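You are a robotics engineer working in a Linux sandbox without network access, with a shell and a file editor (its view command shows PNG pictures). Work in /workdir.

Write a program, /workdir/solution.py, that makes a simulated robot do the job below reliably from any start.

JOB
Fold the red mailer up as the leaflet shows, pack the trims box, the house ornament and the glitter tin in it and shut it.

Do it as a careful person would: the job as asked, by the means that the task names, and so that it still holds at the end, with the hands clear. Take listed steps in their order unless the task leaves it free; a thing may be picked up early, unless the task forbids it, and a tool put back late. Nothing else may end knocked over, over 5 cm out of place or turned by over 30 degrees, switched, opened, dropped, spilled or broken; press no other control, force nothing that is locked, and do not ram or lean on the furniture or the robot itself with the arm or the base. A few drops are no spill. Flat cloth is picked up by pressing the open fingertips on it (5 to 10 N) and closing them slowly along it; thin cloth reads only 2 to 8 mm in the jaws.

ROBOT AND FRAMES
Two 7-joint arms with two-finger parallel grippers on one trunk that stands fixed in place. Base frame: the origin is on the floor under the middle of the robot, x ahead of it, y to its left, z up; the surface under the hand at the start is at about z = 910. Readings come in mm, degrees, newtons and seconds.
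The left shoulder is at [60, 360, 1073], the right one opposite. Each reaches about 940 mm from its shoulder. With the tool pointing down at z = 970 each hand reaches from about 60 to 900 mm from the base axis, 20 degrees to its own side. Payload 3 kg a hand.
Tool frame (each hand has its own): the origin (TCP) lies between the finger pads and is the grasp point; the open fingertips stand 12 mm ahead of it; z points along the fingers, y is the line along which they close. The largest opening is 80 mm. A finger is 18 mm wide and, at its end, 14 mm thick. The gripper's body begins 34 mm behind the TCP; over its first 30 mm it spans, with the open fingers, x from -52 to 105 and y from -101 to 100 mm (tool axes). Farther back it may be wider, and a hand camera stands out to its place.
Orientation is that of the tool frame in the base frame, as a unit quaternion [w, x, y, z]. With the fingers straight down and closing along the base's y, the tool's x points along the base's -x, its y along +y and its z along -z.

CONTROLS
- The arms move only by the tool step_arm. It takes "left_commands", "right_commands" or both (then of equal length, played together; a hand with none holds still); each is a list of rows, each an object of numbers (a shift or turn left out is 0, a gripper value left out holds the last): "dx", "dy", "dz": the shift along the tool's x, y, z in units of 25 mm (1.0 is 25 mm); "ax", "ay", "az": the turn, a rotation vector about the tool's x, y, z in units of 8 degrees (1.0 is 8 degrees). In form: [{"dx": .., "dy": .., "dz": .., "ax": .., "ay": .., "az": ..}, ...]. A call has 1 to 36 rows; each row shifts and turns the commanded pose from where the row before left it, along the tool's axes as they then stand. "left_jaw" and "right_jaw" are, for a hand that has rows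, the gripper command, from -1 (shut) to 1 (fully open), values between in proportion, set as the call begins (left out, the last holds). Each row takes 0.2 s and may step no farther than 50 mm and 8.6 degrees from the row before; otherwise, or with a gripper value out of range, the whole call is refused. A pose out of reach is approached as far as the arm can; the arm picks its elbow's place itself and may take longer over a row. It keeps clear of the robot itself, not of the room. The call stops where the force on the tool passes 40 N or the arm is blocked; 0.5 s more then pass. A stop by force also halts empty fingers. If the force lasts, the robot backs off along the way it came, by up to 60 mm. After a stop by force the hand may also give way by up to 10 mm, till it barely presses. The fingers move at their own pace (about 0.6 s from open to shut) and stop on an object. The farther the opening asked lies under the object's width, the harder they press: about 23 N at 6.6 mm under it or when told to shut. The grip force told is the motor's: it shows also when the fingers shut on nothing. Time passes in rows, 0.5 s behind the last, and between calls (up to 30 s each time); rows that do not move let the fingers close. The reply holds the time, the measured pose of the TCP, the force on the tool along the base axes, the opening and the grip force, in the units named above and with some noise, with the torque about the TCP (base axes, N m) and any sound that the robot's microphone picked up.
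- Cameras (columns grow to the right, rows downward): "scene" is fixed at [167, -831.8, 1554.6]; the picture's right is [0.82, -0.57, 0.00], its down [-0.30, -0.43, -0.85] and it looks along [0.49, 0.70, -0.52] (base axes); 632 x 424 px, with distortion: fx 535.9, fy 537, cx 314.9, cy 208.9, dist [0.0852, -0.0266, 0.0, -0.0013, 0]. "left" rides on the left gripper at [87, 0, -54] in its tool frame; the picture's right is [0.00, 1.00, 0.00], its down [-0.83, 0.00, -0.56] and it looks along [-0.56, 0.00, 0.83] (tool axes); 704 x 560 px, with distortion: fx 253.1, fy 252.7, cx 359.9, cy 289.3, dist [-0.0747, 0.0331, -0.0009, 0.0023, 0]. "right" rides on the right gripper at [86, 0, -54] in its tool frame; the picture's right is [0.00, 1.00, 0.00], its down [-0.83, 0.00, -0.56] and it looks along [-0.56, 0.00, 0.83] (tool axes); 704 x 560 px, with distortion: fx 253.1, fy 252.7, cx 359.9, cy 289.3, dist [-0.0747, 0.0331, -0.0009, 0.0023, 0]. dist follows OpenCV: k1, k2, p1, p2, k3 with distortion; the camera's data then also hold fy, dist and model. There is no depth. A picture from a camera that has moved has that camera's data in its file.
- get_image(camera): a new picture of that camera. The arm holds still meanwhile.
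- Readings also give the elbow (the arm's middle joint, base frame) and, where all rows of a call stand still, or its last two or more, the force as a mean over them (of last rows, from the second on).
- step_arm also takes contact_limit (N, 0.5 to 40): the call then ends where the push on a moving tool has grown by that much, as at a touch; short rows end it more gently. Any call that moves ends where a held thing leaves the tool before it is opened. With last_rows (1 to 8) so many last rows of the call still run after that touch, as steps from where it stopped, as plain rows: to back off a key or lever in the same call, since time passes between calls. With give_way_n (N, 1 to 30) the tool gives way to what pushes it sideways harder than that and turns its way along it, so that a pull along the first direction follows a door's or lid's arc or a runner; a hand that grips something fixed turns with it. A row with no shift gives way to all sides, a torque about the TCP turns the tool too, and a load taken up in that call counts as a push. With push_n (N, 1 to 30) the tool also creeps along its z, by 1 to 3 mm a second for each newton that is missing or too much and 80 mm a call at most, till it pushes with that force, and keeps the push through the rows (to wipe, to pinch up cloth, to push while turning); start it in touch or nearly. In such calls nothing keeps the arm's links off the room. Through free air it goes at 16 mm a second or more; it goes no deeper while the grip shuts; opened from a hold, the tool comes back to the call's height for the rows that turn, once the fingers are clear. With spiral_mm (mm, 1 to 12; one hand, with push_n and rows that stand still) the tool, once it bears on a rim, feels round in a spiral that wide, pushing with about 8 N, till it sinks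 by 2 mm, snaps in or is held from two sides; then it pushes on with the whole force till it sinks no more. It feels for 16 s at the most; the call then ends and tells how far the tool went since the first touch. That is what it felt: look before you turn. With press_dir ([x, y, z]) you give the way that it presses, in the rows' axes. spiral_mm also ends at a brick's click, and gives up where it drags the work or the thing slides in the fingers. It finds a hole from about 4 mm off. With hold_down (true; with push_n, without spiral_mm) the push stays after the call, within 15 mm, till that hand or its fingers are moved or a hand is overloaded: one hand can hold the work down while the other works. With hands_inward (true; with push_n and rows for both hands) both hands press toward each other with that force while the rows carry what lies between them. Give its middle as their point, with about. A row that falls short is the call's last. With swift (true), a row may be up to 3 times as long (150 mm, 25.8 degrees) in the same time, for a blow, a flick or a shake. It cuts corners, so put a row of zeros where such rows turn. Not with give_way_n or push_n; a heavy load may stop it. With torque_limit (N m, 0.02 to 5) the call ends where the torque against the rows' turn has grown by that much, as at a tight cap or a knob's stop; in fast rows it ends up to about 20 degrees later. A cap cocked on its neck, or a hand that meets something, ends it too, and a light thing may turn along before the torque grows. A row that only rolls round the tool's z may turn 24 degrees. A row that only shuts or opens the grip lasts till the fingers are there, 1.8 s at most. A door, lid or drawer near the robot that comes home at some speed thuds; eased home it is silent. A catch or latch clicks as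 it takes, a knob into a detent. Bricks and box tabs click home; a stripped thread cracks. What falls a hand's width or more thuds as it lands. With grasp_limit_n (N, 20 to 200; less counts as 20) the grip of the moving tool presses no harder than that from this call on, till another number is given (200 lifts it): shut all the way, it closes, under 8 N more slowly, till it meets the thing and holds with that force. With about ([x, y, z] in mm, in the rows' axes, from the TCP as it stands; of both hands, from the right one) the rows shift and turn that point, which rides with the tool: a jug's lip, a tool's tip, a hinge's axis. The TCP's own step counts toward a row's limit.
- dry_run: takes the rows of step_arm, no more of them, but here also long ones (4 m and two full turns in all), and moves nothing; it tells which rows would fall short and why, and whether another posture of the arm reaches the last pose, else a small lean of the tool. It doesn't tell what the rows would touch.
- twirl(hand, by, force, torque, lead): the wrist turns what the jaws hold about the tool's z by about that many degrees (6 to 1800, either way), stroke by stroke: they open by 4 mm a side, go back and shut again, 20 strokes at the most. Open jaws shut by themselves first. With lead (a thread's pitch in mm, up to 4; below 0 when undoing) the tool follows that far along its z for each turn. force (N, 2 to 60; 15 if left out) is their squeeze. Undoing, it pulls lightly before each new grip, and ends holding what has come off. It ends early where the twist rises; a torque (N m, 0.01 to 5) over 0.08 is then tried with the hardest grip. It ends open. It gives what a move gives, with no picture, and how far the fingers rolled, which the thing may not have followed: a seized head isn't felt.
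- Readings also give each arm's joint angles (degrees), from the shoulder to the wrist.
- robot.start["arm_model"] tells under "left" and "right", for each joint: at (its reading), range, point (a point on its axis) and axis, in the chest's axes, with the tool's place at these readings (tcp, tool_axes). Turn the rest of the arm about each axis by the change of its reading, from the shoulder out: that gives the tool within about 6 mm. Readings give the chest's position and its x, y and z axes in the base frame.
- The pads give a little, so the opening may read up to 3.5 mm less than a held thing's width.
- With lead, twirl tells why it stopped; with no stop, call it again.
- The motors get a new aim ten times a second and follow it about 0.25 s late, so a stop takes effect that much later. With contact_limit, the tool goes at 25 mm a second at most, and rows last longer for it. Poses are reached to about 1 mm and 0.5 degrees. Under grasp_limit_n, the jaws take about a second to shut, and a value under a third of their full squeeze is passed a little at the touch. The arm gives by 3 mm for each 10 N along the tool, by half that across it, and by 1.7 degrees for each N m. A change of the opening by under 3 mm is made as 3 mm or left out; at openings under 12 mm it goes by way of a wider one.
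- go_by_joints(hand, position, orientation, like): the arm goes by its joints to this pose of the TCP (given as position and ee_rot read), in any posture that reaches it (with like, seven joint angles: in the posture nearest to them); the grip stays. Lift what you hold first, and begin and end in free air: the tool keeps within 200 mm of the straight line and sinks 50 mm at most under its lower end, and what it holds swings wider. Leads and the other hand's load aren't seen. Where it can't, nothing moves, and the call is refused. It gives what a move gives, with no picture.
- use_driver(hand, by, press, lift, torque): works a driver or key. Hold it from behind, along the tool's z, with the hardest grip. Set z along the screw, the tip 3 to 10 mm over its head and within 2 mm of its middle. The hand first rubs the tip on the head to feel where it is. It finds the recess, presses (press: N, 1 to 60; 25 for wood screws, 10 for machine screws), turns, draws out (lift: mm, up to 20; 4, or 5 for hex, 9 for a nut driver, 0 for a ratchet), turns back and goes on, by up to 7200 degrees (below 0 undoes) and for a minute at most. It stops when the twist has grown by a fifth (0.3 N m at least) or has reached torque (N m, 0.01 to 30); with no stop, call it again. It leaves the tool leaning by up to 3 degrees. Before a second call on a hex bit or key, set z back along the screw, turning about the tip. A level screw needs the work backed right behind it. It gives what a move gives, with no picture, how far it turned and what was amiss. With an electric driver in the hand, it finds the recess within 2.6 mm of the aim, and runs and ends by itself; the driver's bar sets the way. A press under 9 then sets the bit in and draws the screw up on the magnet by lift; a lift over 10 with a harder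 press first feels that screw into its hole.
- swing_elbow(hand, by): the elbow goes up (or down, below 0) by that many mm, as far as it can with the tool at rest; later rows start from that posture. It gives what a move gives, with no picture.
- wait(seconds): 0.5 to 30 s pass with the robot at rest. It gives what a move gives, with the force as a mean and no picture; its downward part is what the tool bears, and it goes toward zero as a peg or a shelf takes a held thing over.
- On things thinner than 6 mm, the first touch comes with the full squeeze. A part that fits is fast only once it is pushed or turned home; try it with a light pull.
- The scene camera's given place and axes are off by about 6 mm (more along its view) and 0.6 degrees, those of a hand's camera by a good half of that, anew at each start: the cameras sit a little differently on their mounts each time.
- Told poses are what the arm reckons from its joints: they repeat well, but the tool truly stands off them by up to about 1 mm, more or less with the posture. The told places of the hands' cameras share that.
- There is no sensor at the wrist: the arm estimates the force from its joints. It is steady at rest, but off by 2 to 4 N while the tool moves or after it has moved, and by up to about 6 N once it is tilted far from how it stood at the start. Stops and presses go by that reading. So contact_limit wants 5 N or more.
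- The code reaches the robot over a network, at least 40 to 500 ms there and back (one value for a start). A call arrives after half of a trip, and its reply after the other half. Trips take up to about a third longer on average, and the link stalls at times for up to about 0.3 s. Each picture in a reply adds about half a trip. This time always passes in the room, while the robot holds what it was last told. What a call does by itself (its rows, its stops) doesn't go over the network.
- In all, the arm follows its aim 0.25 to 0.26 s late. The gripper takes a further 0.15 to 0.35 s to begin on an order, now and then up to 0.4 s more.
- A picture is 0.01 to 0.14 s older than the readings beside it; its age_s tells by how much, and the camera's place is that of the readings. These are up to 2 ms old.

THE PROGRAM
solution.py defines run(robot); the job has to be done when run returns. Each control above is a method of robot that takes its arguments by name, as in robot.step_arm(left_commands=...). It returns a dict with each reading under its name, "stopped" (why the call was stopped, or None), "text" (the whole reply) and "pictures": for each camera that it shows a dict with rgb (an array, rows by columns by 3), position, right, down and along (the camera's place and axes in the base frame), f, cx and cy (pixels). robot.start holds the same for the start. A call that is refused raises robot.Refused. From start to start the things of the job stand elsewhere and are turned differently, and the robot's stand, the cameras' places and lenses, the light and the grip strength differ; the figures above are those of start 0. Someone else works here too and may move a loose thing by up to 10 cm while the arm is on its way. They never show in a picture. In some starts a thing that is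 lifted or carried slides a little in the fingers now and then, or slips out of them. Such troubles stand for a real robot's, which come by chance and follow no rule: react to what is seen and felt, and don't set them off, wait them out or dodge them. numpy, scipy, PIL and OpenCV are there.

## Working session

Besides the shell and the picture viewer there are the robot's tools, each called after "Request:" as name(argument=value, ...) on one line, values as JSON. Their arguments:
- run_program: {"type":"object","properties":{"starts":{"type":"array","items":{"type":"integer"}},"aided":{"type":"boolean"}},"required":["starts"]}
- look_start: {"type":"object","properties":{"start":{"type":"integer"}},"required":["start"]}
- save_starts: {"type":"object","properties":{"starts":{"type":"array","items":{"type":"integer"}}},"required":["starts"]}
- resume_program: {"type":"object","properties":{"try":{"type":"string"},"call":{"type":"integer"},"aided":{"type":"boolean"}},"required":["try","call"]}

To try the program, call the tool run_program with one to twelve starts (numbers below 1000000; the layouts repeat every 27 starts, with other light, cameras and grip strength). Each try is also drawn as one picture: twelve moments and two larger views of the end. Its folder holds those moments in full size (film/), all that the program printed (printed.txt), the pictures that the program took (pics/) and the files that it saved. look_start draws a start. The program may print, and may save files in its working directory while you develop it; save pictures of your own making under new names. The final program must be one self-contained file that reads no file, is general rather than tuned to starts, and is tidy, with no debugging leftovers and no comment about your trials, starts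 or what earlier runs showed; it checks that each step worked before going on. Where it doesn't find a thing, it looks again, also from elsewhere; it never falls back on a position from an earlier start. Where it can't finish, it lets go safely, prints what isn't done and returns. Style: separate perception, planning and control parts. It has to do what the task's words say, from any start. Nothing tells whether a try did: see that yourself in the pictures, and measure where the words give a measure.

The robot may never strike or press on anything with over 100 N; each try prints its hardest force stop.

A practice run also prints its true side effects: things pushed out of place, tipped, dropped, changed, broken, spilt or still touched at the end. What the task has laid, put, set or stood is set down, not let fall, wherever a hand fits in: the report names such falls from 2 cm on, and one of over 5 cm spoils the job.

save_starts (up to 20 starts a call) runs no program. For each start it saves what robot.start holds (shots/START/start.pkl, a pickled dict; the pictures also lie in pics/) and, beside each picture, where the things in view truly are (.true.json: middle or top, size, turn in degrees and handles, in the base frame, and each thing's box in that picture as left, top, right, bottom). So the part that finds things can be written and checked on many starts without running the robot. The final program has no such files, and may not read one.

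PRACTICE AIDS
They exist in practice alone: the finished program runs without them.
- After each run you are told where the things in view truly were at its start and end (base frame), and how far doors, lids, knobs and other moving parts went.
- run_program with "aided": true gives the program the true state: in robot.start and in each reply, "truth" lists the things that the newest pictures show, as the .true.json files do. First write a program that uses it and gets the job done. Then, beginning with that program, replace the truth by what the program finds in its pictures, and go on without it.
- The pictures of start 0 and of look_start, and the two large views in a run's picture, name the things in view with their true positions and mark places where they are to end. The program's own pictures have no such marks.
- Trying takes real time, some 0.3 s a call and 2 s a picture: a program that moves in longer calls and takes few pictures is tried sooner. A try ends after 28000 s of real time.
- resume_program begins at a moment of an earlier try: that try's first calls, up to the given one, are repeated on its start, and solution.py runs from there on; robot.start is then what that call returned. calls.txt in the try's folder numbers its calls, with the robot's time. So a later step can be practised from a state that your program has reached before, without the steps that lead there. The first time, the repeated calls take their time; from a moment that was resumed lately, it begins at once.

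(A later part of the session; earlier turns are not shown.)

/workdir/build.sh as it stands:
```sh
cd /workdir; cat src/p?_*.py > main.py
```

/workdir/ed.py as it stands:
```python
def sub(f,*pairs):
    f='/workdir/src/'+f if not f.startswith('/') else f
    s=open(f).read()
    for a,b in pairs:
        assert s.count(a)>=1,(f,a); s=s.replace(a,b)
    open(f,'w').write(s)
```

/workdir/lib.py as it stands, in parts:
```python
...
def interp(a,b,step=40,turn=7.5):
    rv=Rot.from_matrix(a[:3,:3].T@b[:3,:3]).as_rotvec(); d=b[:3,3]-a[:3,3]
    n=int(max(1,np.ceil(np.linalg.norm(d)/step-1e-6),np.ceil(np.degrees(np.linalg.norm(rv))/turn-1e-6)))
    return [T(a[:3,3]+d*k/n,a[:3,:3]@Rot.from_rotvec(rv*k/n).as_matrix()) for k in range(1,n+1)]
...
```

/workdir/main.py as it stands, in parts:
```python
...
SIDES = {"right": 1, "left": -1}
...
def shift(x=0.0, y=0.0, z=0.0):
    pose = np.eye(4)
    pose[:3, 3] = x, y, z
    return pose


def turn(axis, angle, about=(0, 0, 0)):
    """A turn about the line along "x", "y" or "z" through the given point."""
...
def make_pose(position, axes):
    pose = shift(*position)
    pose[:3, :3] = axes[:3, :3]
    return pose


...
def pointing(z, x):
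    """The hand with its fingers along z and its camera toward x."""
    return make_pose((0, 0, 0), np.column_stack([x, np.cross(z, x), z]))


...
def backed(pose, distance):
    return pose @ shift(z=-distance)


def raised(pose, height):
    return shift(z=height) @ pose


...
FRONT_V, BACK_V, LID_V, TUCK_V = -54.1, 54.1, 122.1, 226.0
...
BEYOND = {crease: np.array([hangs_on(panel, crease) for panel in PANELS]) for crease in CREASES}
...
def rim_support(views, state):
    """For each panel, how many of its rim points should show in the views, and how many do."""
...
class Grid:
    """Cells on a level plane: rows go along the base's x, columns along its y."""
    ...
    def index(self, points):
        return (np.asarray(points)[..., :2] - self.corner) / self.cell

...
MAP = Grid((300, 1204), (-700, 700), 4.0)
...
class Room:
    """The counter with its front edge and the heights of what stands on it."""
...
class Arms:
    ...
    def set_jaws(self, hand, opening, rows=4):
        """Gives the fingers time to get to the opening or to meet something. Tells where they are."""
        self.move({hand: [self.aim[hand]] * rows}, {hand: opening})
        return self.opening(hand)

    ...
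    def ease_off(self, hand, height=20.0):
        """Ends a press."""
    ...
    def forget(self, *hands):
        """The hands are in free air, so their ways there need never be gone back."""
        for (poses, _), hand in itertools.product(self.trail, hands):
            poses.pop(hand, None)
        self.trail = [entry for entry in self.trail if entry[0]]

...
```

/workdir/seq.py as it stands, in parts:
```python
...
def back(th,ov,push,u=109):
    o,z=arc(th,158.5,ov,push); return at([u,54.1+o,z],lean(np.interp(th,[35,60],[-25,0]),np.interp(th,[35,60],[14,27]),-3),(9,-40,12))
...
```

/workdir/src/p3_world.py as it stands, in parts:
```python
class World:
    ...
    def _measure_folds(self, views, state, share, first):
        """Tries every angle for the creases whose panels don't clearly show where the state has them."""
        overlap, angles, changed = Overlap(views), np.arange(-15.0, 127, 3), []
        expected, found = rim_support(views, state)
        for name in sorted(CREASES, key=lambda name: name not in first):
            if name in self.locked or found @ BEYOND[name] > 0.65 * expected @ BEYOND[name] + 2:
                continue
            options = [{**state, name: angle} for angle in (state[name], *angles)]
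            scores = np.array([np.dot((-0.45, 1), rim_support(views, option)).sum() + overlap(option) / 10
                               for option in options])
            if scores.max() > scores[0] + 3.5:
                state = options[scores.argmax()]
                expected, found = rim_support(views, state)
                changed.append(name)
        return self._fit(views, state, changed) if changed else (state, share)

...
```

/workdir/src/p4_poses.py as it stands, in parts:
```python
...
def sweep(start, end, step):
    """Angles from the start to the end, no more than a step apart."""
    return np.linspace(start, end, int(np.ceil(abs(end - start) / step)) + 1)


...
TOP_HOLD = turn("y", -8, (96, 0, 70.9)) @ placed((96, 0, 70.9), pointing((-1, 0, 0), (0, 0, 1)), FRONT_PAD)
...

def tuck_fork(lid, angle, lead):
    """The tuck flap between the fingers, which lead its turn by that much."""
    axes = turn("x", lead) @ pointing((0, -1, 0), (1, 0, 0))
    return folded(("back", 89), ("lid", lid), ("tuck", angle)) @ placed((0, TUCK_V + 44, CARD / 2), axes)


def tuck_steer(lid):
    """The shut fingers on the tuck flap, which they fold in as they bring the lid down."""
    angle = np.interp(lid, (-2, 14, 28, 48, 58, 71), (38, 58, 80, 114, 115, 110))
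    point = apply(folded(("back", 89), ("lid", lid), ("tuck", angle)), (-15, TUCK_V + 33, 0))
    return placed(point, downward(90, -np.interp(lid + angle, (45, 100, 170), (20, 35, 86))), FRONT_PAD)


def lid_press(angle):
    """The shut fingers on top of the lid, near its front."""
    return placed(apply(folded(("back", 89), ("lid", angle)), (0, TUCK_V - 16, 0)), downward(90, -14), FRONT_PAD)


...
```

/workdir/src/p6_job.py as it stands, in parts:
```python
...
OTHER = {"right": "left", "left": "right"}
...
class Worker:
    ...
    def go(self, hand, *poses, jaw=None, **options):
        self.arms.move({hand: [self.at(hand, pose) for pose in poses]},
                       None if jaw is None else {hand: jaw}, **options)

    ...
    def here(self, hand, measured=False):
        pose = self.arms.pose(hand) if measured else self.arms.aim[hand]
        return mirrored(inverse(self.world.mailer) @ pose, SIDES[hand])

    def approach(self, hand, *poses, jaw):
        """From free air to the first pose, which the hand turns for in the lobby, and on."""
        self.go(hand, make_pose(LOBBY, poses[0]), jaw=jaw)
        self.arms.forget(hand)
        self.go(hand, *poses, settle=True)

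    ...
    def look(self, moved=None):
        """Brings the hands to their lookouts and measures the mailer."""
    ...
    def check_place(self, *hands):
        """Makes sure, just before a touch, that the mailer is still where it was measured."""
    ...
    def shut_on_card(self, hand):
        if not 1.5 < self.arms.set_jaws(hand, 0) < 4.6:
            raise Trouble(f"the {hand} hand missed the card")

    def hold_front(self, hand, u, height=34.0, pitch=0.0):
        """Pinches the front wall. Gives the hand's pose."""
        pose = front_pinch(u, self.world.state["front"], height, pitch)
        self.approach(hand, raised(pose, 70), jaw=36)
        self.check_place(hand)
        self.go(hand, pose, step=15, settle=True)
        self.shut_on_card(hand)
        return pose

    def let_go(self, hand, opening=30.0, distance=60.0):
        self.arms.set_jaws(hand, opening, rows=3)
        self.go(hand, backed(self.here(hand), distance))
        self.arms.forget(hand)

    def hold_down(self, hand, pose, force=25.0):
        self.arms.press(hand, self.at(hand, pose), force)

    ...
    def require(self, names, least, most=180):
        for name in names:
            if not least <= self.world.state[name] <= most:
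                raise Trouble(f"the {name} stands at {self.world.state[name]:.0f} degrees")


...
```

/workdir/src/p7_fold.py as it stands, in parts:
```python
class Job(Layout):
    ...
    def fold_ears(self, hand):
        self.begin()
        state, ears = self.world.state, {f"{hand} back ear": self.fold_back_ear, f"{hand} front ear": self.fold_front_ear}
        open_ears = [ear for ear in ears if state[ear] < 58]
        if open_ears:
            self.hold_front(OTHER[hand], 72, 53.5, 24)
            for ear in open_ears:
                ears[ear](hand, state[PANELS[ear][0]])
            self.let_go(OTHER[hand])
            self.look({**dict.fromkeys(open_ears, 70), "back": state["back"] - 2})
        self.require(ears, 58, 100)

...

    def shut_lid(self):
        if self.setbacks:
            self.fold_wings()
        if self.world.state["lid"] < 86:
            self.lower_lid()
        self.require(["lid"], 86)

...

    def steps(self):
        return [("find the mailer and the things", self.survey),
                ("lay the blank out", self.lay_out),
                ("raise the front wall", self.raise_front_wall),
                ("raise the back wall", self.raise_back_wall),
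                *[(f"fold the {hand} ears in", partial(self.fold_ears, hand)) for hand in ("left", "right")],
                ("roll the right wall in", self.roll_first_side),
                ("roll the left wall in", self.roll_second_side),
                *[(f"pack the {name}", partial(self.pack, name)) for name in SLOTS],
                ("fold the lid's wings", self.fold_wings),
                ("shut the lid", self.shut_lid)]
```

```bash
cd /workdir && cp -r src src_bak2 && cat > e1.py <<'EOF'
from ed import sub
sub('p4_poses.py',
('''def tuck_fork(lid, angle, lead):
    """The tuck flap between the fingers, which lead its turn by that much."""
    axes = turn("x", lead) @ pointing((0, -1, 0), (1, 0, 0))
''','''def tuck_pinch(lid, angle):
    """The tuck flap between the fingers, which come from the front rather than from straight above."""
    axes = turn("x", max(15 - lid - angle, 0)) @ pointing((0, -1, 0), (1, 0, 0))
'''),
('''def tuck_steer(lid):
    """The shut fingers on the tuck flap, which they fold in as they bring the lid down."""
    angle = np.interp(lid, (-2, 14, 28, 48, 58, 71), (38, 58, 80, 114, 115, 110))
''','''def tuck_steer(lid, first_lid, first_angle):
    """The shut fingers on the tuck flap, which they fold in as they bring the lid down."""
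    angle = np.interp(lid, (first_lid - 2, first_lid + 14, 49, 58, 71), (first_angle - 3, first_angle + 15, 115, 116, 110))
'''))
sub('p6_job.py',('''        if not 1.5 < self.arms.set_jaws(hand, 0) < 4.6:''','''        if not 1.5 < self.arms.set_jaws(hand, 0) < 8:'''),
('''        self.approach(hand, raised(pose, 70), jaw=36)
''','''        self.approach(hand, make_pose((u + 20, FRONT_V - 10, 160), pose), raised(pose, 70), jaw=36)
'''))
s=open('src/p7_fold.py').read()
a=s.index('    def shut_lid(self):'); b=s.index('    def steps(self):')
s=s[:a]+'''    def fold_tuck(self):
        if self.setbacks:
            self.look()
        state = self.world.state
        if state["lid"] < 86 and (state["tuck"] < 44 or state["lid"] > 24):
            self.crease_tuck(state["lid"], state["tuck"])
            self.require(["lid"], -10, 24)
        self.require(["tuck"], 44)

    def hold_left_wall(self):
        self.approach("left", shift(90, 0, 90) @ TOP_HOLD, raised(TOP_HOLD, 20), jaw=70)
        self.check_place("left")
        self.hold_down("left", TOP_HOLD, 22)

    def leave_left_wall(self):
        self.arms.ease_off("left", 8)
        self.go("left", shift(70, 0, 30) @ self.here("left"))
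        self.arms.forget("left")

    def crease_tuck(self, lid, angle):
        """Pinches the tuck flap, which stands at that angle, and folds it with the lid drawn back."""
        start, first = tuck_pinch(lid, angle), max(angle, 15 - lid)
        self.approach("right", shift(30, -40, 10) @ backed(start, 50), backed(start, 50), jaw=50)
        self.hold_left_wall()
        self.go("right", start, step=15)
        self.go("right", *[tuck_pinch(lid, first)] * 3, jaw=0)
        self.shut_on_card("right")
        self.go("right", *[tuck_pinch(lid - (lid + 11) * k, first + (99 - first) * k) for k in sweep(0, 1, 1 / 17)])
        rest = max(lid - 40, 0)
        self.go("right", *[tuck_pinch(rest - (rest + 11) * k, 56 + 43 * k) for k in sweep(7 / 8, 0, 1 / 8)])
        self.let_go("right", 30, 45)
        self.leave_left_wall()
        self.look({"lid": rest, "tuck": 53})

    def shut_lid(self):
        self.fold_tuck()
        if self.world.state["lid"] < 86:
            self.lower_lid(self.world.state["lid"], self.world.state["tuck"])
        self.require(["lid"], 86)

    def lower_lid(self, lid, tuck):
        """Brings the lid down from that angle by its tuck flap, and presses it home."""
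        path = [tuck_steer(angle, lid, tuck) for angle in (*sweep(lid - 2, 46, 2), *range(48, 72))]
        self.approach("right", shift(0, -70, 35) @ path[0], raised(path[0], 20), jaw=0)
        self.hold_left_wall()
        self.go("right", *path, step=10)
        self.go("right", shift(0, -14, 1) @ path[-1], step=2)
        self.arms.forget("right")
        self.go("right", shift(0, -60, 15) @ path[-1])
        self.leave_left_wall()
        self.go("right", shift(0, -80, 90) @ path[-1], raised(lid_press(55), 30), lid_press(55))
        self.go("right", *map(lid_press, (*range(58, 77, 3), *sweep(77, 93, 0.9))), *[lid_press(93)] * 10)
        self.go("right", raised(lid_press(93), 90), step=10)
        self.look({"lid": 91, "tuck": 88})

'''+s[b:]
s=s.replace('''                ("shut the lid", self.shut_lid)]''','''                ("fold the tuck flap", self.fold_tuck),
                ("shut the lid", self.shut_lid)]''').replace('''        self.let_go(OTHER[hand])
        self.look({f"{hand} wing": 91})''','''        self.let_go(OTHER[hand], distance=110)
        self.look({f"{hand} wing": 91})''')
open('src/p7_fold.py','w').write(s)
sub('p3_world.py',('''            scores = np.array([np.dot((-0.45, 1), rim_support(views, option)).sum() + overlap(option) / 10
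                               for option in options])
            if scores.max() > scores[0] + 3.5:
                state = options[scores.argmax()]
                expected, found = rim_support(views, state)
                changed.append(name)
''','''            supports = [rim_support(views, option) for option in options]
            scores = np.array([np.dot((-0.45, 1), support).sum() + overlap(option) / 10
                               for support, option in zip(supports, options)])
            best = scores.argmax()
            if scores[best] > scores[0] + 3.5 and supports[best][1] @ BEYOND[name] > 4:
                state, (expected, found) = options[best], supports[best]
                changed.append(name)
'''))
EOF
python e1.py && bash build.sh && cat t17.py | head -40; cat vw.py
```

```text
from t16 import *
rng=np.random.default_rng(int(sys.argv[2])); mode=sys.argv[1]; N=0; T=0
for run in sys.argv[3:]:
    for n,V,st,true,names in looks(run):
      if (run,n)==('091_start2',332): true['front']=88
      if (run,n)==('092_start7',603): true['lid']=7
      for c in CREASES:
        W=World(910.); W.state=dict(true); exp={}
        for s in SIDES:
            if true[s+' inner']>80: W.locked|={f'{s} {k}' for k in('outer','top','inner','front ear','back ear')}|{'front'}; W.state['front']=88
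        if c in W.locked or 'top' in c or 'inner' in c or rng.random()>0.3: continue
        if 'p' in mode:
            a=rng.uniform(0,360); r=rng.uniform(30,100); W.state['x']+=r*cos(a); W.state['y']+=r*sin(a); W.state['yaw']+=rng.uniform(-20,20)
        if 'a' in mode:
            exp={c:true[c] if true[c]>40 else 80}; W.state[c]=0 if true[c]>40 else true[c]
            if true[c]>40 and rng.random()<.5: exp={c:0}; W.state[c]=true[c]-25
        t=time.time(); ok=W.track(V,exp); N+=1; T+=time.time()-t
        e=np.array([W.state[k]-true[k] for k in('x','y','yaw')]); bad=['%s=%d%+d'%(short(c),true[c],W.state[c]-true[c]) for c in CREASES if abs(W.state[c]-true[c])>4]
        if bad or abs(e).max()>2 or not ok: print(run[-6:],n,ok,'%.2f'%W.share,{short(k):int(v) for k,v in exp.items()},e,*bad,'%.1fs'%(time.time()-t))
print(N,T/N)
"""vw.views(run) -> {call: (View, state, things, truth)} from a dev run"""
import pickle,glob,numpy as np
from PIL import Image
from main import *
def records(run):
    f=open(f'/workdir/runs/{run}/views.pkl','rb'); R=[]
    while True:
        try: R.append(pickle.load(f))
        except EOFError: break
    P=sorted(p for p in glob.glob(f'/workdir/runs/{run}/pics/*.png'))[-len(R):]
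    return {r[0]:(r,p) for r,p in zip(R,P)}
def view(rec):
    (n,c,pic,rd,st,th,tr),p=rec
    class Rb: start=rd
    return Arms(Rb).view(c,{**pic,'rgb':np.array(Image.open(p).convert('RGB'))}),st,th,tr
```

```bash
cd /workdir && cat > solution.py <<'EOF'
import sys; sys.path.insert(0,'/workdir')
import dev
def patch(job):
    go=job.go
    def g(hand,*poses,**k):
        if len(poses)>40 and k.get('step')==10:
            for i in range(0,len(poses),4): go(hand,*poses[i:i+4],**k)
        else: go(hand,*poses,**k)
    job.__class__.go=lambda self,*a,**k:g(*a,**k)
def run(robot): dev.start(robot,12,src='094_start7',patch=patch)
EOF
```

```text
(no output)
```

Request:
resume_program(try="094_start7", call=602, aided=true)

```text
start 7: the program ran to its end; ended at 1030 s after 75 calls; force stops 0; side effects: none; picture: runs/095_start7/film.png
truly, at the start (base frame, mm): red mailer middle [662.0, 98.0, 911.0], turned -70.0 degrees; trims box middle [624.0, -204.0, 919.0], turned -88.0 degrees; red mailer inside top [666.0, 100.0, 913.0], turned -70.0 degrees; house ornament middle [511.0, -281.0, 919.0], turned 54.0 degrees; glitter tin middle [800.0, -138.0, 919.0], turned -178.0 degrees; red mailer left wall top middle [605.0, 258.0, 911.0], turned to 0.0 degrees (shut 90.0, open 0.0); red mailer left outer wall middle [617.0, 223.0, 911.0], turned to -0.0 degrees (shut 90.0, open 0.0); red mailer left inner wall middle [592.0, 293.0, 911.0], turned to 0.0 degrees (shut 90.0, open 0.0); red mailer left back ear middle [703.0, 240.0, 911.0], turned to 0.0 degrees (shut 90.0, open 0.0); dishwasher tablet middle [620.0, 360.0, 917.0], turned -66.0 degrees; red mailer left front ear middle [540.0, 181.0, 911.0], turned to -0.0 degrees (shut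 90.0, open 0.0); snowy tree middle [565.0, -357.0, 957.0], turned -90.0 degrees; dishwasher tablet middle [635.0, 420.0, 917.0], turned -78.0 degrees; window wall middle [442.0, -390.0, 949.0], turned -135.0 degrees; window wall middle [472.0, -420.0, 949.0], turned -135.0 degrees; red mailer left lid wing middle [788.0, 263.0, 911.0], turned to 0.0 degrees (shut 90.0, open 0.0)
truly, at the end (base frame, mm): red mailer right wall top middle [560.0, 6.0, 980.0], turned to 88.2 degrees (shut 90.0, open 0.0); red mailer left wall top middle [558.0, 196.0, 980.0], turned to 88.6 degrees (shut 90.0, open 0.0); red mailer right front ear middle [530.0, 5.0, 944.0], turned to 89.5 degrees (shut 90.0, open 0.0); red mailer right lid wing middle [562.0, 15.0, 952.0], turned to 91.8 degrees (shut 90.0, open 0.0); red mailer right outer wall middle [560.0, 2.0, 946.0], turned to 89.6 degrees (shut 90.0, open 0.0); red mailer left lid wing middle [560.0, 188.0, 952.0], turned to 89.1 degrees (shut 90.0, open 0.0); red mailer right inner wall middle [560.0, 10.0, 946.0], turned to 91.2 degrees (shut 90.0, open 0.0); red mailer left outer wall middle [558.0, 199.0, 946.0], turned to 89.6 degrees (shut 90.0, open 0.0); red mailer left inner wall middle [558.0, 192.0, 946.0], turned to 90.8 degrees (shut 90.0, open 0.0); red mailer lid middle [560.0, 101.0, 977.0], turned to 91.5 degrees (shut 90.0, open 0.0); red mailer front wall middle [505.0, 100.0, 945.0], turned to 89.7 degrees (shut 90.0, open 0.0); dishwasher tablet middle [620.0, 360.0, 917.0], turned -66.0 degrees; dishwasher tablet middle [635.0, 420.0, 917.0], turned -78.0 degrees; dishwasher program dial middle [453.0, 315.0, 797.0], turned to 0.0 degrees (shut 0.0, open 240.0); dishwasher tablet middle [620.0, 480.0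, 917.0], turned -90.0 degrees; dishwasher start button middle [462.0, 32.0, 791.0], slid to -0.0 (shut 0.0, open 2.0)
truly, parts that move: red mailer left wall top turns from 90 (shut) to 0 (open) degrees: 0 at the start, 0 to 98.5 on the way, 88.6 at the end; red mailer left outer wall turns from 90 (shut) to 0 (open) degrees: -0 at the start, -0 to 90.3 on the way, 89.6 at the end; red mailer left inner wall turns from 90 (shut) to 0 (open) degrees: 0 at the start, 0 to 109.6 on the way, 90.8 at the end; red mailer left back ear turns from 90 (shut) to 0 (open) degrees: 0 at the start, -26.2 to 131.6 on the way, 89.5 at the end; red mailer left front ear turns from 90 (shut) to 0 (open) degrees: -0 at the start, -28.2 to 124.3 on the way, 89.5 at the end; red mailer left lid wing turns from 90 (shut) to 0 (open) degrees: 0 at the start, -0.6 to 169.8 on the way, 89.1 at the end; red mailer right front ear turns from 90 (shut) to 0 (open) degrees: -0 at the start, -28.2 to 131.3 on the way, 89.5 at the end; red mailer right outer wall turns from 90 (shut) to 0 (open) degrees: -0 at the start, -2 to 90.4 on the way, 89.6 at the end
```

```bash
cd /workdir && sed -E 's/ \| \[.*//' runs/095_start7/log.txt | cut -c1-140 | grep -vE 'approach|retire|press:'
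```

```text
== 12 fold the tuck flap call 602 t=905
 #611 check hold_left_wall>check_place:1476 0.84 [-0.5 -2.4  0.1]
  .#615 t=924 fold_tuck>crease_tuck:2044 r p[ 621  103 1127] F[0 1 0] w49.9 llw=84 rlw=91
  .#616 t=926 fold_tuck>crease_tuck:2045 r p[ 608  104 1124] F[-1  1  0] w2.9 tf=13 llw=84 rlw=91
  .#617 t=927 crease_tuck>shut_on_card:1483 r p[ 608  104 1124] F[-1  1  0] w2.9 tf=13 llw=84 rlw=91
  .#619 t=932 fold_tuck>crease_tuck:2047 r p[ 590  104 1085] F[-1 -3  6] w2.9 tf=95 llw=84 l=-5 rlw=91 bw=86
  .#621 t=934 fold_tuck>crease_tuck:2049 r p[ 579  104 1108] F[ 0  0 -1] w2.9 tf=54 llw=84 rlw=91
  .#622 t=936 crease_tuck>let_go:1496 r p[ 579  103 1108] F[ 1 -1 -1] w29.8 tf=47 llw=84 rlw=91
  .#623 t=937 crease_tuck>let_go:1497 r p[ 543  104 1133] F[ 1 -1  0] w29.8 llw=84 tf=47 rlw=91
  .#624 t=939 leave_left_wall>ease_off:1371 l p[558 211 999] F[0 2 1] w69.8 llw=84 tf=47 rlw=91
  .#626 t=940 crease_tuck>leave_left_wall:2036 l p[ 557  281 1029] F[2 2 0] w69.8 tf=47 llw=84 rlw=91
 #633 crease_tuck>look 0.87 [559 103 -90] err [0.1 1.5 0.3] t=47+1 rbe~89 rw=91-0 rt=88+1 lw=84+4
== 13 shut the lid call 633 t=954
 #642 check hold_left_wall>check_place:1476 0.80 [-0.5 -2.4  0.1]
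  .#646 t=978 shut_lid>lower_lid:2065 r p[ 588  119 1118] F[1 0 0] w0.0 tf=47 llw=84 l=2 rlw=91
  .#647 t=979 shut_lid>lower_lid:2065 r p[ 569  119 1108] F[ 1 -1  2] w0.0 tf=57 llw=84 l=9 rlw=91
  .#648 t=980 shut_lid>lower_lid:2065 r p[ 551  118 1095] F[ 2 -2  6] w0.0 tf=69 llw=84 l=18 rlw=91
  .#649 t=982 shut_lid>lower_lid:2065 r p[ 536  118 1080] F[ 0 -2  6] w0.0 tf=80 llw=86 l=26 rlw=91
  .#651 t=983 shut_lid>lower_lid:2065 r p[ 524  118 1062] F[-1 -2  6] w0.0 tf=95 l=34 rlw=91
  .#653 t=985 shut_lid>lower_lid:2065 r p[ 517  118 1044] F[-3 -3  6] w0.0 tf=107 l=43 rlw=91
  .#654 t=986 shut_lid>lower_lid:2065 r p[ 514  119 1029] F[-3 -3  6] w0.0 tf=117 l=51 rlw=91
  .#655 t=988 shut_lid>lower_lid:2065 r p[ 511  118 1022] F[-3 -3  5] w0.0 tf=116 l=54 rlw=91
  .#656 t=989 shut_lid>lower_lid:2065 r p[ 508  118 1014] F[-3 -2  5] w0.0 tf=116 l=59 rlw=91
  .#657 t=991 shut_lid>lower_lid:2065 r p[ 506  118 1009] F[-3 -3  5] w0.0 tf=114 l=62 rlw=91
  .#658 t=992 shut_lid>lower_lid:2065 r p[ 504  118 1001] F[-5 -3  5] w0.0 tf=109 l=67 rlw=91
  .#659 t=994 shut_lid>lower_lid:2065 r p[502 119 995] F[-4 -4  4] w0.0 tf=106 l=72 rlw=91
  .#660 t=995 shut_lid>lower_lid:2065 r p[501 118 991] F[-5 -3  5] w0.0 tf=104 l=74 rlw=91
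  .#661 t=997 shut_lid>lower_lid:2066 r p[490 117 992] F[ 1 -2  1] w0.0 tf=102 l=72 rlw=91
  .#662 t=998 shut_lid>lower_lid:2068 r p[ 444  116 1006] F[ 1 -3  1] w0.0 tf=102 l=72
  .#663 t=1000 leave_left_wall>ease_off:1371 l p[559 210 999] F[1 2 1] w69.8 tf=102 l=72
  .#665 t=1001 lower_lid>leave_left_wall:2036 l p[ 558  280 1029] F[2 2 2] w69.8 tf=102 l=72
  .#667 t=1004 shut_lid>lower_lid:2070 r p[ 550  103 1046] F[0 0 0] w0.0 l=72 tf=102 rlw=91
  .#669 t=1012 shut_lid>lower_lid:2071 r p[532 103 991] F[0 2 3] w0.0 rlw=91
  .#671 t=1015 shut_lid>lower_lid:2072 r p[ 532  103 1081] F[0 2 0] w0.0 
 #677 lower_lid>look 0.86 [560 102 -90] err [ 0.5  1.4 -0.5] rw=91-0 rt=88+1
== END call 677 t=1029
```

```bash
cd /workdir && grep -aE 'DRY|TROUBLE' runs/094_start*/log.txt | cut -c1-330; cat kin2.py | head -70; ls
```

```text
runs/094_start0/log.txt:  #437 DRY reaches>_in_reach:1407 right hand would fall short: row 5, 6, 7, 8, 9, 10, 11, 12 (row 5: the arm would meet the other arm; short by 17.0 mm and 0.0 degrees; another posture of the arm reaches the last pose)
runs/094_start0/log.txt:  #439 DRY reaches>_in_reach:1407 right hand would fall short: row 5, 6, 7, 8, 9, 10, 11, 12, 13 (row 5: the arm would meet the other arm; short by 17.0 mm and 0.0 degrees; another posture of the arm reaches the last pose)
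runs/094_start0/log.txt:== TROUBLE #497 the glitter tin isn't seen in the box
runs/094_start10/log.txt:  #150 DRY crease_back_wall>_in_reach:1407 right hand would fall short: row 15 (row 15: the arm is stretched; short by 5.0 mm and 2.0 degrees; another posture of the arm reaches the last pose)
runs/094_start10/log.txt:== TROUBLE #150 a move of the right hand is out of reach
runs/094_start10/log.txt:  #209 DRY crease_back_wall>_in_reach:1407 right hand would fall short: row 15 (row 15: the arm is stretched; short by 4.0 mm and 2.0 degrees; another posture of the arm reaches the last pose)
runs/094_start10/log.txt:== TROUBLE #209 a move of the right hand is out of reach
runs/094_start2/log.txt:== TROUBLE #92 the left hand missed the card
runs/094_start2/log.txt:== TROUBLE #483 the thing left the fingers
runs/094_start2/log.txt:== TROUBLE #511 stopped in row 4 (right hand): the arm was blocked (forearm on something outside)
runs/094_start2/log.txt:== TROUBLE #569 the thing left the fingers
runs/094_start7/log.txt:== TROUBLE #543 the glitter tin isn't seen in the box
runs/094_start7/log.txt:== TROUBLE #646 the lid stands at 56 degrees
runs/094_start7/log.txt:== TROUBLE #653 the mailer has moved
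runs/094_start7/log.txt:== TROUBLE #664 the mailer has moved
runs/094_start7/log.txt:== TROUBLE #677 the mailer has moved
runs/094_start7/log.txt:== TROUBLE #690 the mailer has moved
"""joint margins of each step at constant swivel"""
import sys,pickle,traceback
from kin import *
from t8 import hands
st0=pickle.load(open('shots/2/start.pkl','rb'))
class Rec:
    class Refused(Exception): pass
    def __init__(s): s.start=s.st=dict(st0); s.P={h:v[0] for h,v in hands(st0).items()}; s.log={h:[] for h in SIDES}
    def dry_run(s,**k): return {'text':'every row is in reach'}
    def go_by_joints(s,hand,position,orientation,like=None):
        s.P[hand]=make_pose(position,Rotation.from_quat(np.roll(orientation,-1)).as_matrix()); s.st={**s.st,hand+'_position':position,hand+'_ee_rot':orientation}; return s.st
    def step_arm(s,**k):
        st=s.st=dict(s.st); st.update(text='heard: click',stopped=None)
        f=[x for x in traceback.extract_stack() if x.filename.endswith('main.py') and x.name not in('move','go','go_both','<listcomp>','set_jaws')]
        for h in SIDES:
            for r in k.get(h+'_commands',[]):
                s.P[h]=s.P[h]@make_pose(np.array([r['dx'],r['dy'],r['dz']])*25,Rotation.from_rotvec(np.array([r['ax'],r['ay'],r['az']])*8,True).as_matrix()); s.log[h].append((s.P[h],f[-1].name[:9]+':%d'%f[-1].lineno))
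            if h+'_jaw' in k: st[h+'_gripper_width']=max(2.8,(k[h+'_jaw']+1)*40)
            st[h+'_position']=s.P[h][:3,3]; st[h+'_ee_rot']=np.roll(Rotation.from_matrix(s.P[h][:3,:3]).as_quat(),1); st[h+'_force']=[0,0,28]
        return st
def paths(edge,y):
    r=Rec(); J=Job(r); g=Grid((300,1200),(-700,700),8.); J.room=Room(g,np.zeros(g.x.shape),910,(edge,0)); J.work_pose=J.room.edge_pose(y,93); W=J.world; W.expect(J.work_pose)
    J.arms.view=lambda *a:None; W.share=1; W.track=lambda v,m:W.state.update(m) or True; J.look(); out=[]
    for i,(name,step) in enumerate(J.steps()):
        if i<2 or 'pack' in name: continue
        r.log={h:[] for h in SIDES}; step(); out.append((i,r.log))
    return out
def thin(L):
    o=[L[0]]
    for p in L:
        if np.linalg.norm(p[0][:3,3]-o[-1][0][:3,3])>45 or np.linalg.norm(rotation_between(p[0],o[-1][0]))>13: o.append(p)
    return o
def margin(h,L,psi):
    A=ARM[h]; q=np.array([0,10,10,110,0,60,-45.]); q,_=ik(A,A.fk(q)[0],q,psi); worst=(999,0,'')
    for P in between(A.fk(q)[0],L[0][0],h,60,15): q,ok=ik(A,P,q,psi)
    for P,w in L:
        q,ok=ik(A,P,q,psi,15); worst=min(worst,(A.margin(q) if ok else -99,jn(A,q),w))
    return worst
if __name__=='__main__':
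    for a in sys.argv[1:]:
        edge,y=map(int,a.split(',')); print('edge',edge,'y',y)
        for i,log in paths(edge,y):
            o=[]
            for h in SIDES:
                L=thin(log[h]); R=[margin(h,L,psi) for psi in (0,20,40,60)]; b=max(R)
                o.append(h[0]+' '+' '.join('%3d/%d'%r[:2] for r in R)+' '+(b[2] if b[0]<12 else '').ljust(15))
            print('%2d'%i,*o,flush=True)
__pycache__
build.sh
dev.py
dv.py
e1.py
ed.py
geo.py
kin.py
kin2.py
last.sh
lay.py
lib.py
main.py
mock.py
mock2.py
mont.py
o1.txt
o2.txt
pics
runs
s2.pkl
seq.py
shots
solution.py
src
src_bak1
src_bak2
start0
t1.py
t10.py
t11.py
t12.py
t13.py
t14.py
t15.py
t16.py
t17.py
t2.py
t3.py
t4.py
t5.py
t6.py
t7.py
t8.py
t9.py
tr.sh
view
vw.py
```

```bash
cd /workdir && sed -i 's/sweep(0, 1, 1 \/ 17)\])/sweep(0, 1, 1 \/ 17)])/; s/first + (99 - first) \* k/first + (102 - first) * k/; s/56 + 43 \* k/54 + 48 * k/; s/state\["tuck"\] < 44/state["tuck"] < 42/; s/self.require(\["tuck"\], 44)/self.require(["tuck"], 42)/; s/"tuck": 53}/"tuck": 50}/' src/p7_fold.py && bash build.sh && cat kin.py && python - <<'EOF'
s=open('/workdir/kin2.py').read()
s=s.replace("g=Grid((300,1200),(-700,700),8.); J.room=Room(g,np.zeros(g.x.shape),910,(edge,0))","J.room=Room(np.zeros(MAP.x.shape),910,(edge,0))")
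s=s.replace("W.share=1;","W.share=1; J.check_place=lambda *a:None;")
s=s.replace("r.log={h:[] for h in SIDES}; step();","r.log={h:[] for h in SIDES}; step();")
open('/workdir/kin2.py','w').write(s)
EOF
time python kin2.py 507,200 557,150
```

```text
from main import *
from geo import ARM
np.set_printoptions(precision=0,suppress=True,linewidth=220)
def swivel(A,q):
    C,P,Ax=A.fk(q); S,W=P[0],P[5]; n=(W-S)/np.linalg.norm(W-S); up=np.array([0,0,1.])-n[2]*n; up/=np.linalg.norm(up)
    out=np.cross(n,up)*(1 if A.h=='right' else -1); e=np.cross(Ax[3],n); e*=np.sign(e@(P[3]-S)); return bearing(e@up,e@out)
def ik(A,M,q,psi,it=40):
    q=q.copy()
    for k in range(it):
        C,P,Ax=A.fk(q); s=swivel(A,q)
        e=np.r_[(M[:3,3]-C[:3,3])/300,Rotation.from_matrix(M[:3,:3]@C[:3,:3].T).as_rotvec(),np.radians(wrap(psi-s))]; n=np.linalg.norm(e)
        if n<2e-3: return q,True
        J=np.r_[np.cross(Ax,C[:3,3]-P).T/300,Ax.T,[[wrap(swivel(A,q+.1*np.eye(7)[i])-s)/.1 if i<4 else 0 for i in range(7)]]]
        q=q+np.degrees(J.T@np.linalg.solve(J@J.T+3e-4*np.eye(7),e*min(1,.3/n)))
    return q,False
def follow(h,poses,psi):
    A=ARM[h]; q=np.array([0,10,10,110,0,60,-45.]); q,_=ik(A,A.fk(q)[0],q,psi); C=A.fk(q)[0]; worst=(999,None)
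    for P in between(C,poses[0],h,60,15): q,ok=ik(A,P,q,psi)
    for P in poses:
        q,ok=ik(A,P,q,psi); m=A.margin(q) if ok else -99
        if m<worst[0]: worst=(m,q)
    return worst
def jn(A,q): return int(np.argmin(np.minimum(q-A.rng[:,0],A.rng[:,1]-q)))+1
if __name__=='__main__':
  for x,y in ((500,65),(500,200),(550,150),(600,65),(650,200)):
    M=flat_pose(x,y,910,-90); s=shift(y=-30)@front_lift(0,5)
    P=[M@p for p in [raised(s,100),raised(s,50),s]+[front_lift(a) for a in range(0,160,10)]]
    print(x,y,*['%d:%d(j%d)'%(psi,*(lambda m,q:(m,jn(ARM['right'],q)))(*follow('right',P,psi))) for psi in (-60,-30,0,20,40,60,80,100)])
edge 507 y 200
 2 r  29/4  35/4  37/4  36/2                 l  27/4   5/1  26/4  27/4                
 3 r  33/4  33/4  32/4  30/4                 l  12/7  -2/1  -1/7 -14/7                
 4 r  38/4  37/3  40/4  37/2                 l  22/4   0/1  12/7   3/7                
 5 r   3/7 -11/7 -22/7 -29/7 fold_fron:1872  l  22/4   0/1  19/1  21/4                
 6 r  36/4  34/4  33/4  34/4                 l  17/4   0/1  19/1  21/4                
 7 r  39/4  38/3  44/4  36/2                 l  16/4  -2/1  15/4  18/4                
11 r  33/4  34/7  30/7  31/7                 l  22/4   0/1  19/1  22/4                
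12 r -99/3 -99/5 -99/4 -120/5 crease_tu:2044  l  22/4  -2/1  18/1  21/4                
13 r  38/4  37/3  30/5  14/5                 l  22/4  -2/1  18/1  21/4                
edge 557 y 150
 2 r -99/6  35/4  39/4  35/2                 l  33/4  18/3  32/4  34/4                
 3 r -99/3 -99/3 -164/5 -149/5 crease_ba:1810  l   7/7   3/7  -4/7 -17/7 lift_by_w:1830 
 4 r  39/4  39/3  43/4  37/2                 l  28/4  13/3   7/7   0/7                
 5 r  10/7  -4/7 -15/7 -22/7 fold_fron:1872  l  27/4  12/3  26/4  28/4                
 6 r  39/4  38/4  38/4  37/2                 l  23/4  13/3  26/4  28/4                
 7 r  40/4  40/3  44/4  36/2                 l  22/4  13/3  22/4  25/4                
11 r  37/4  37/4  38/7  38/7                 l  28/4  13/3  26/4  28/4                
12 r -206/5 -124/5 -99/4 -99/4 crease_tu:2044  l  27/4  12/3  26/4  28/4                
13 r  39/4  39/3  26/5  11/5                 l  27/4  12/3  26/4  28/4                
real	0m20.258s
user	0m20.241s
sys	0m0.116s
```

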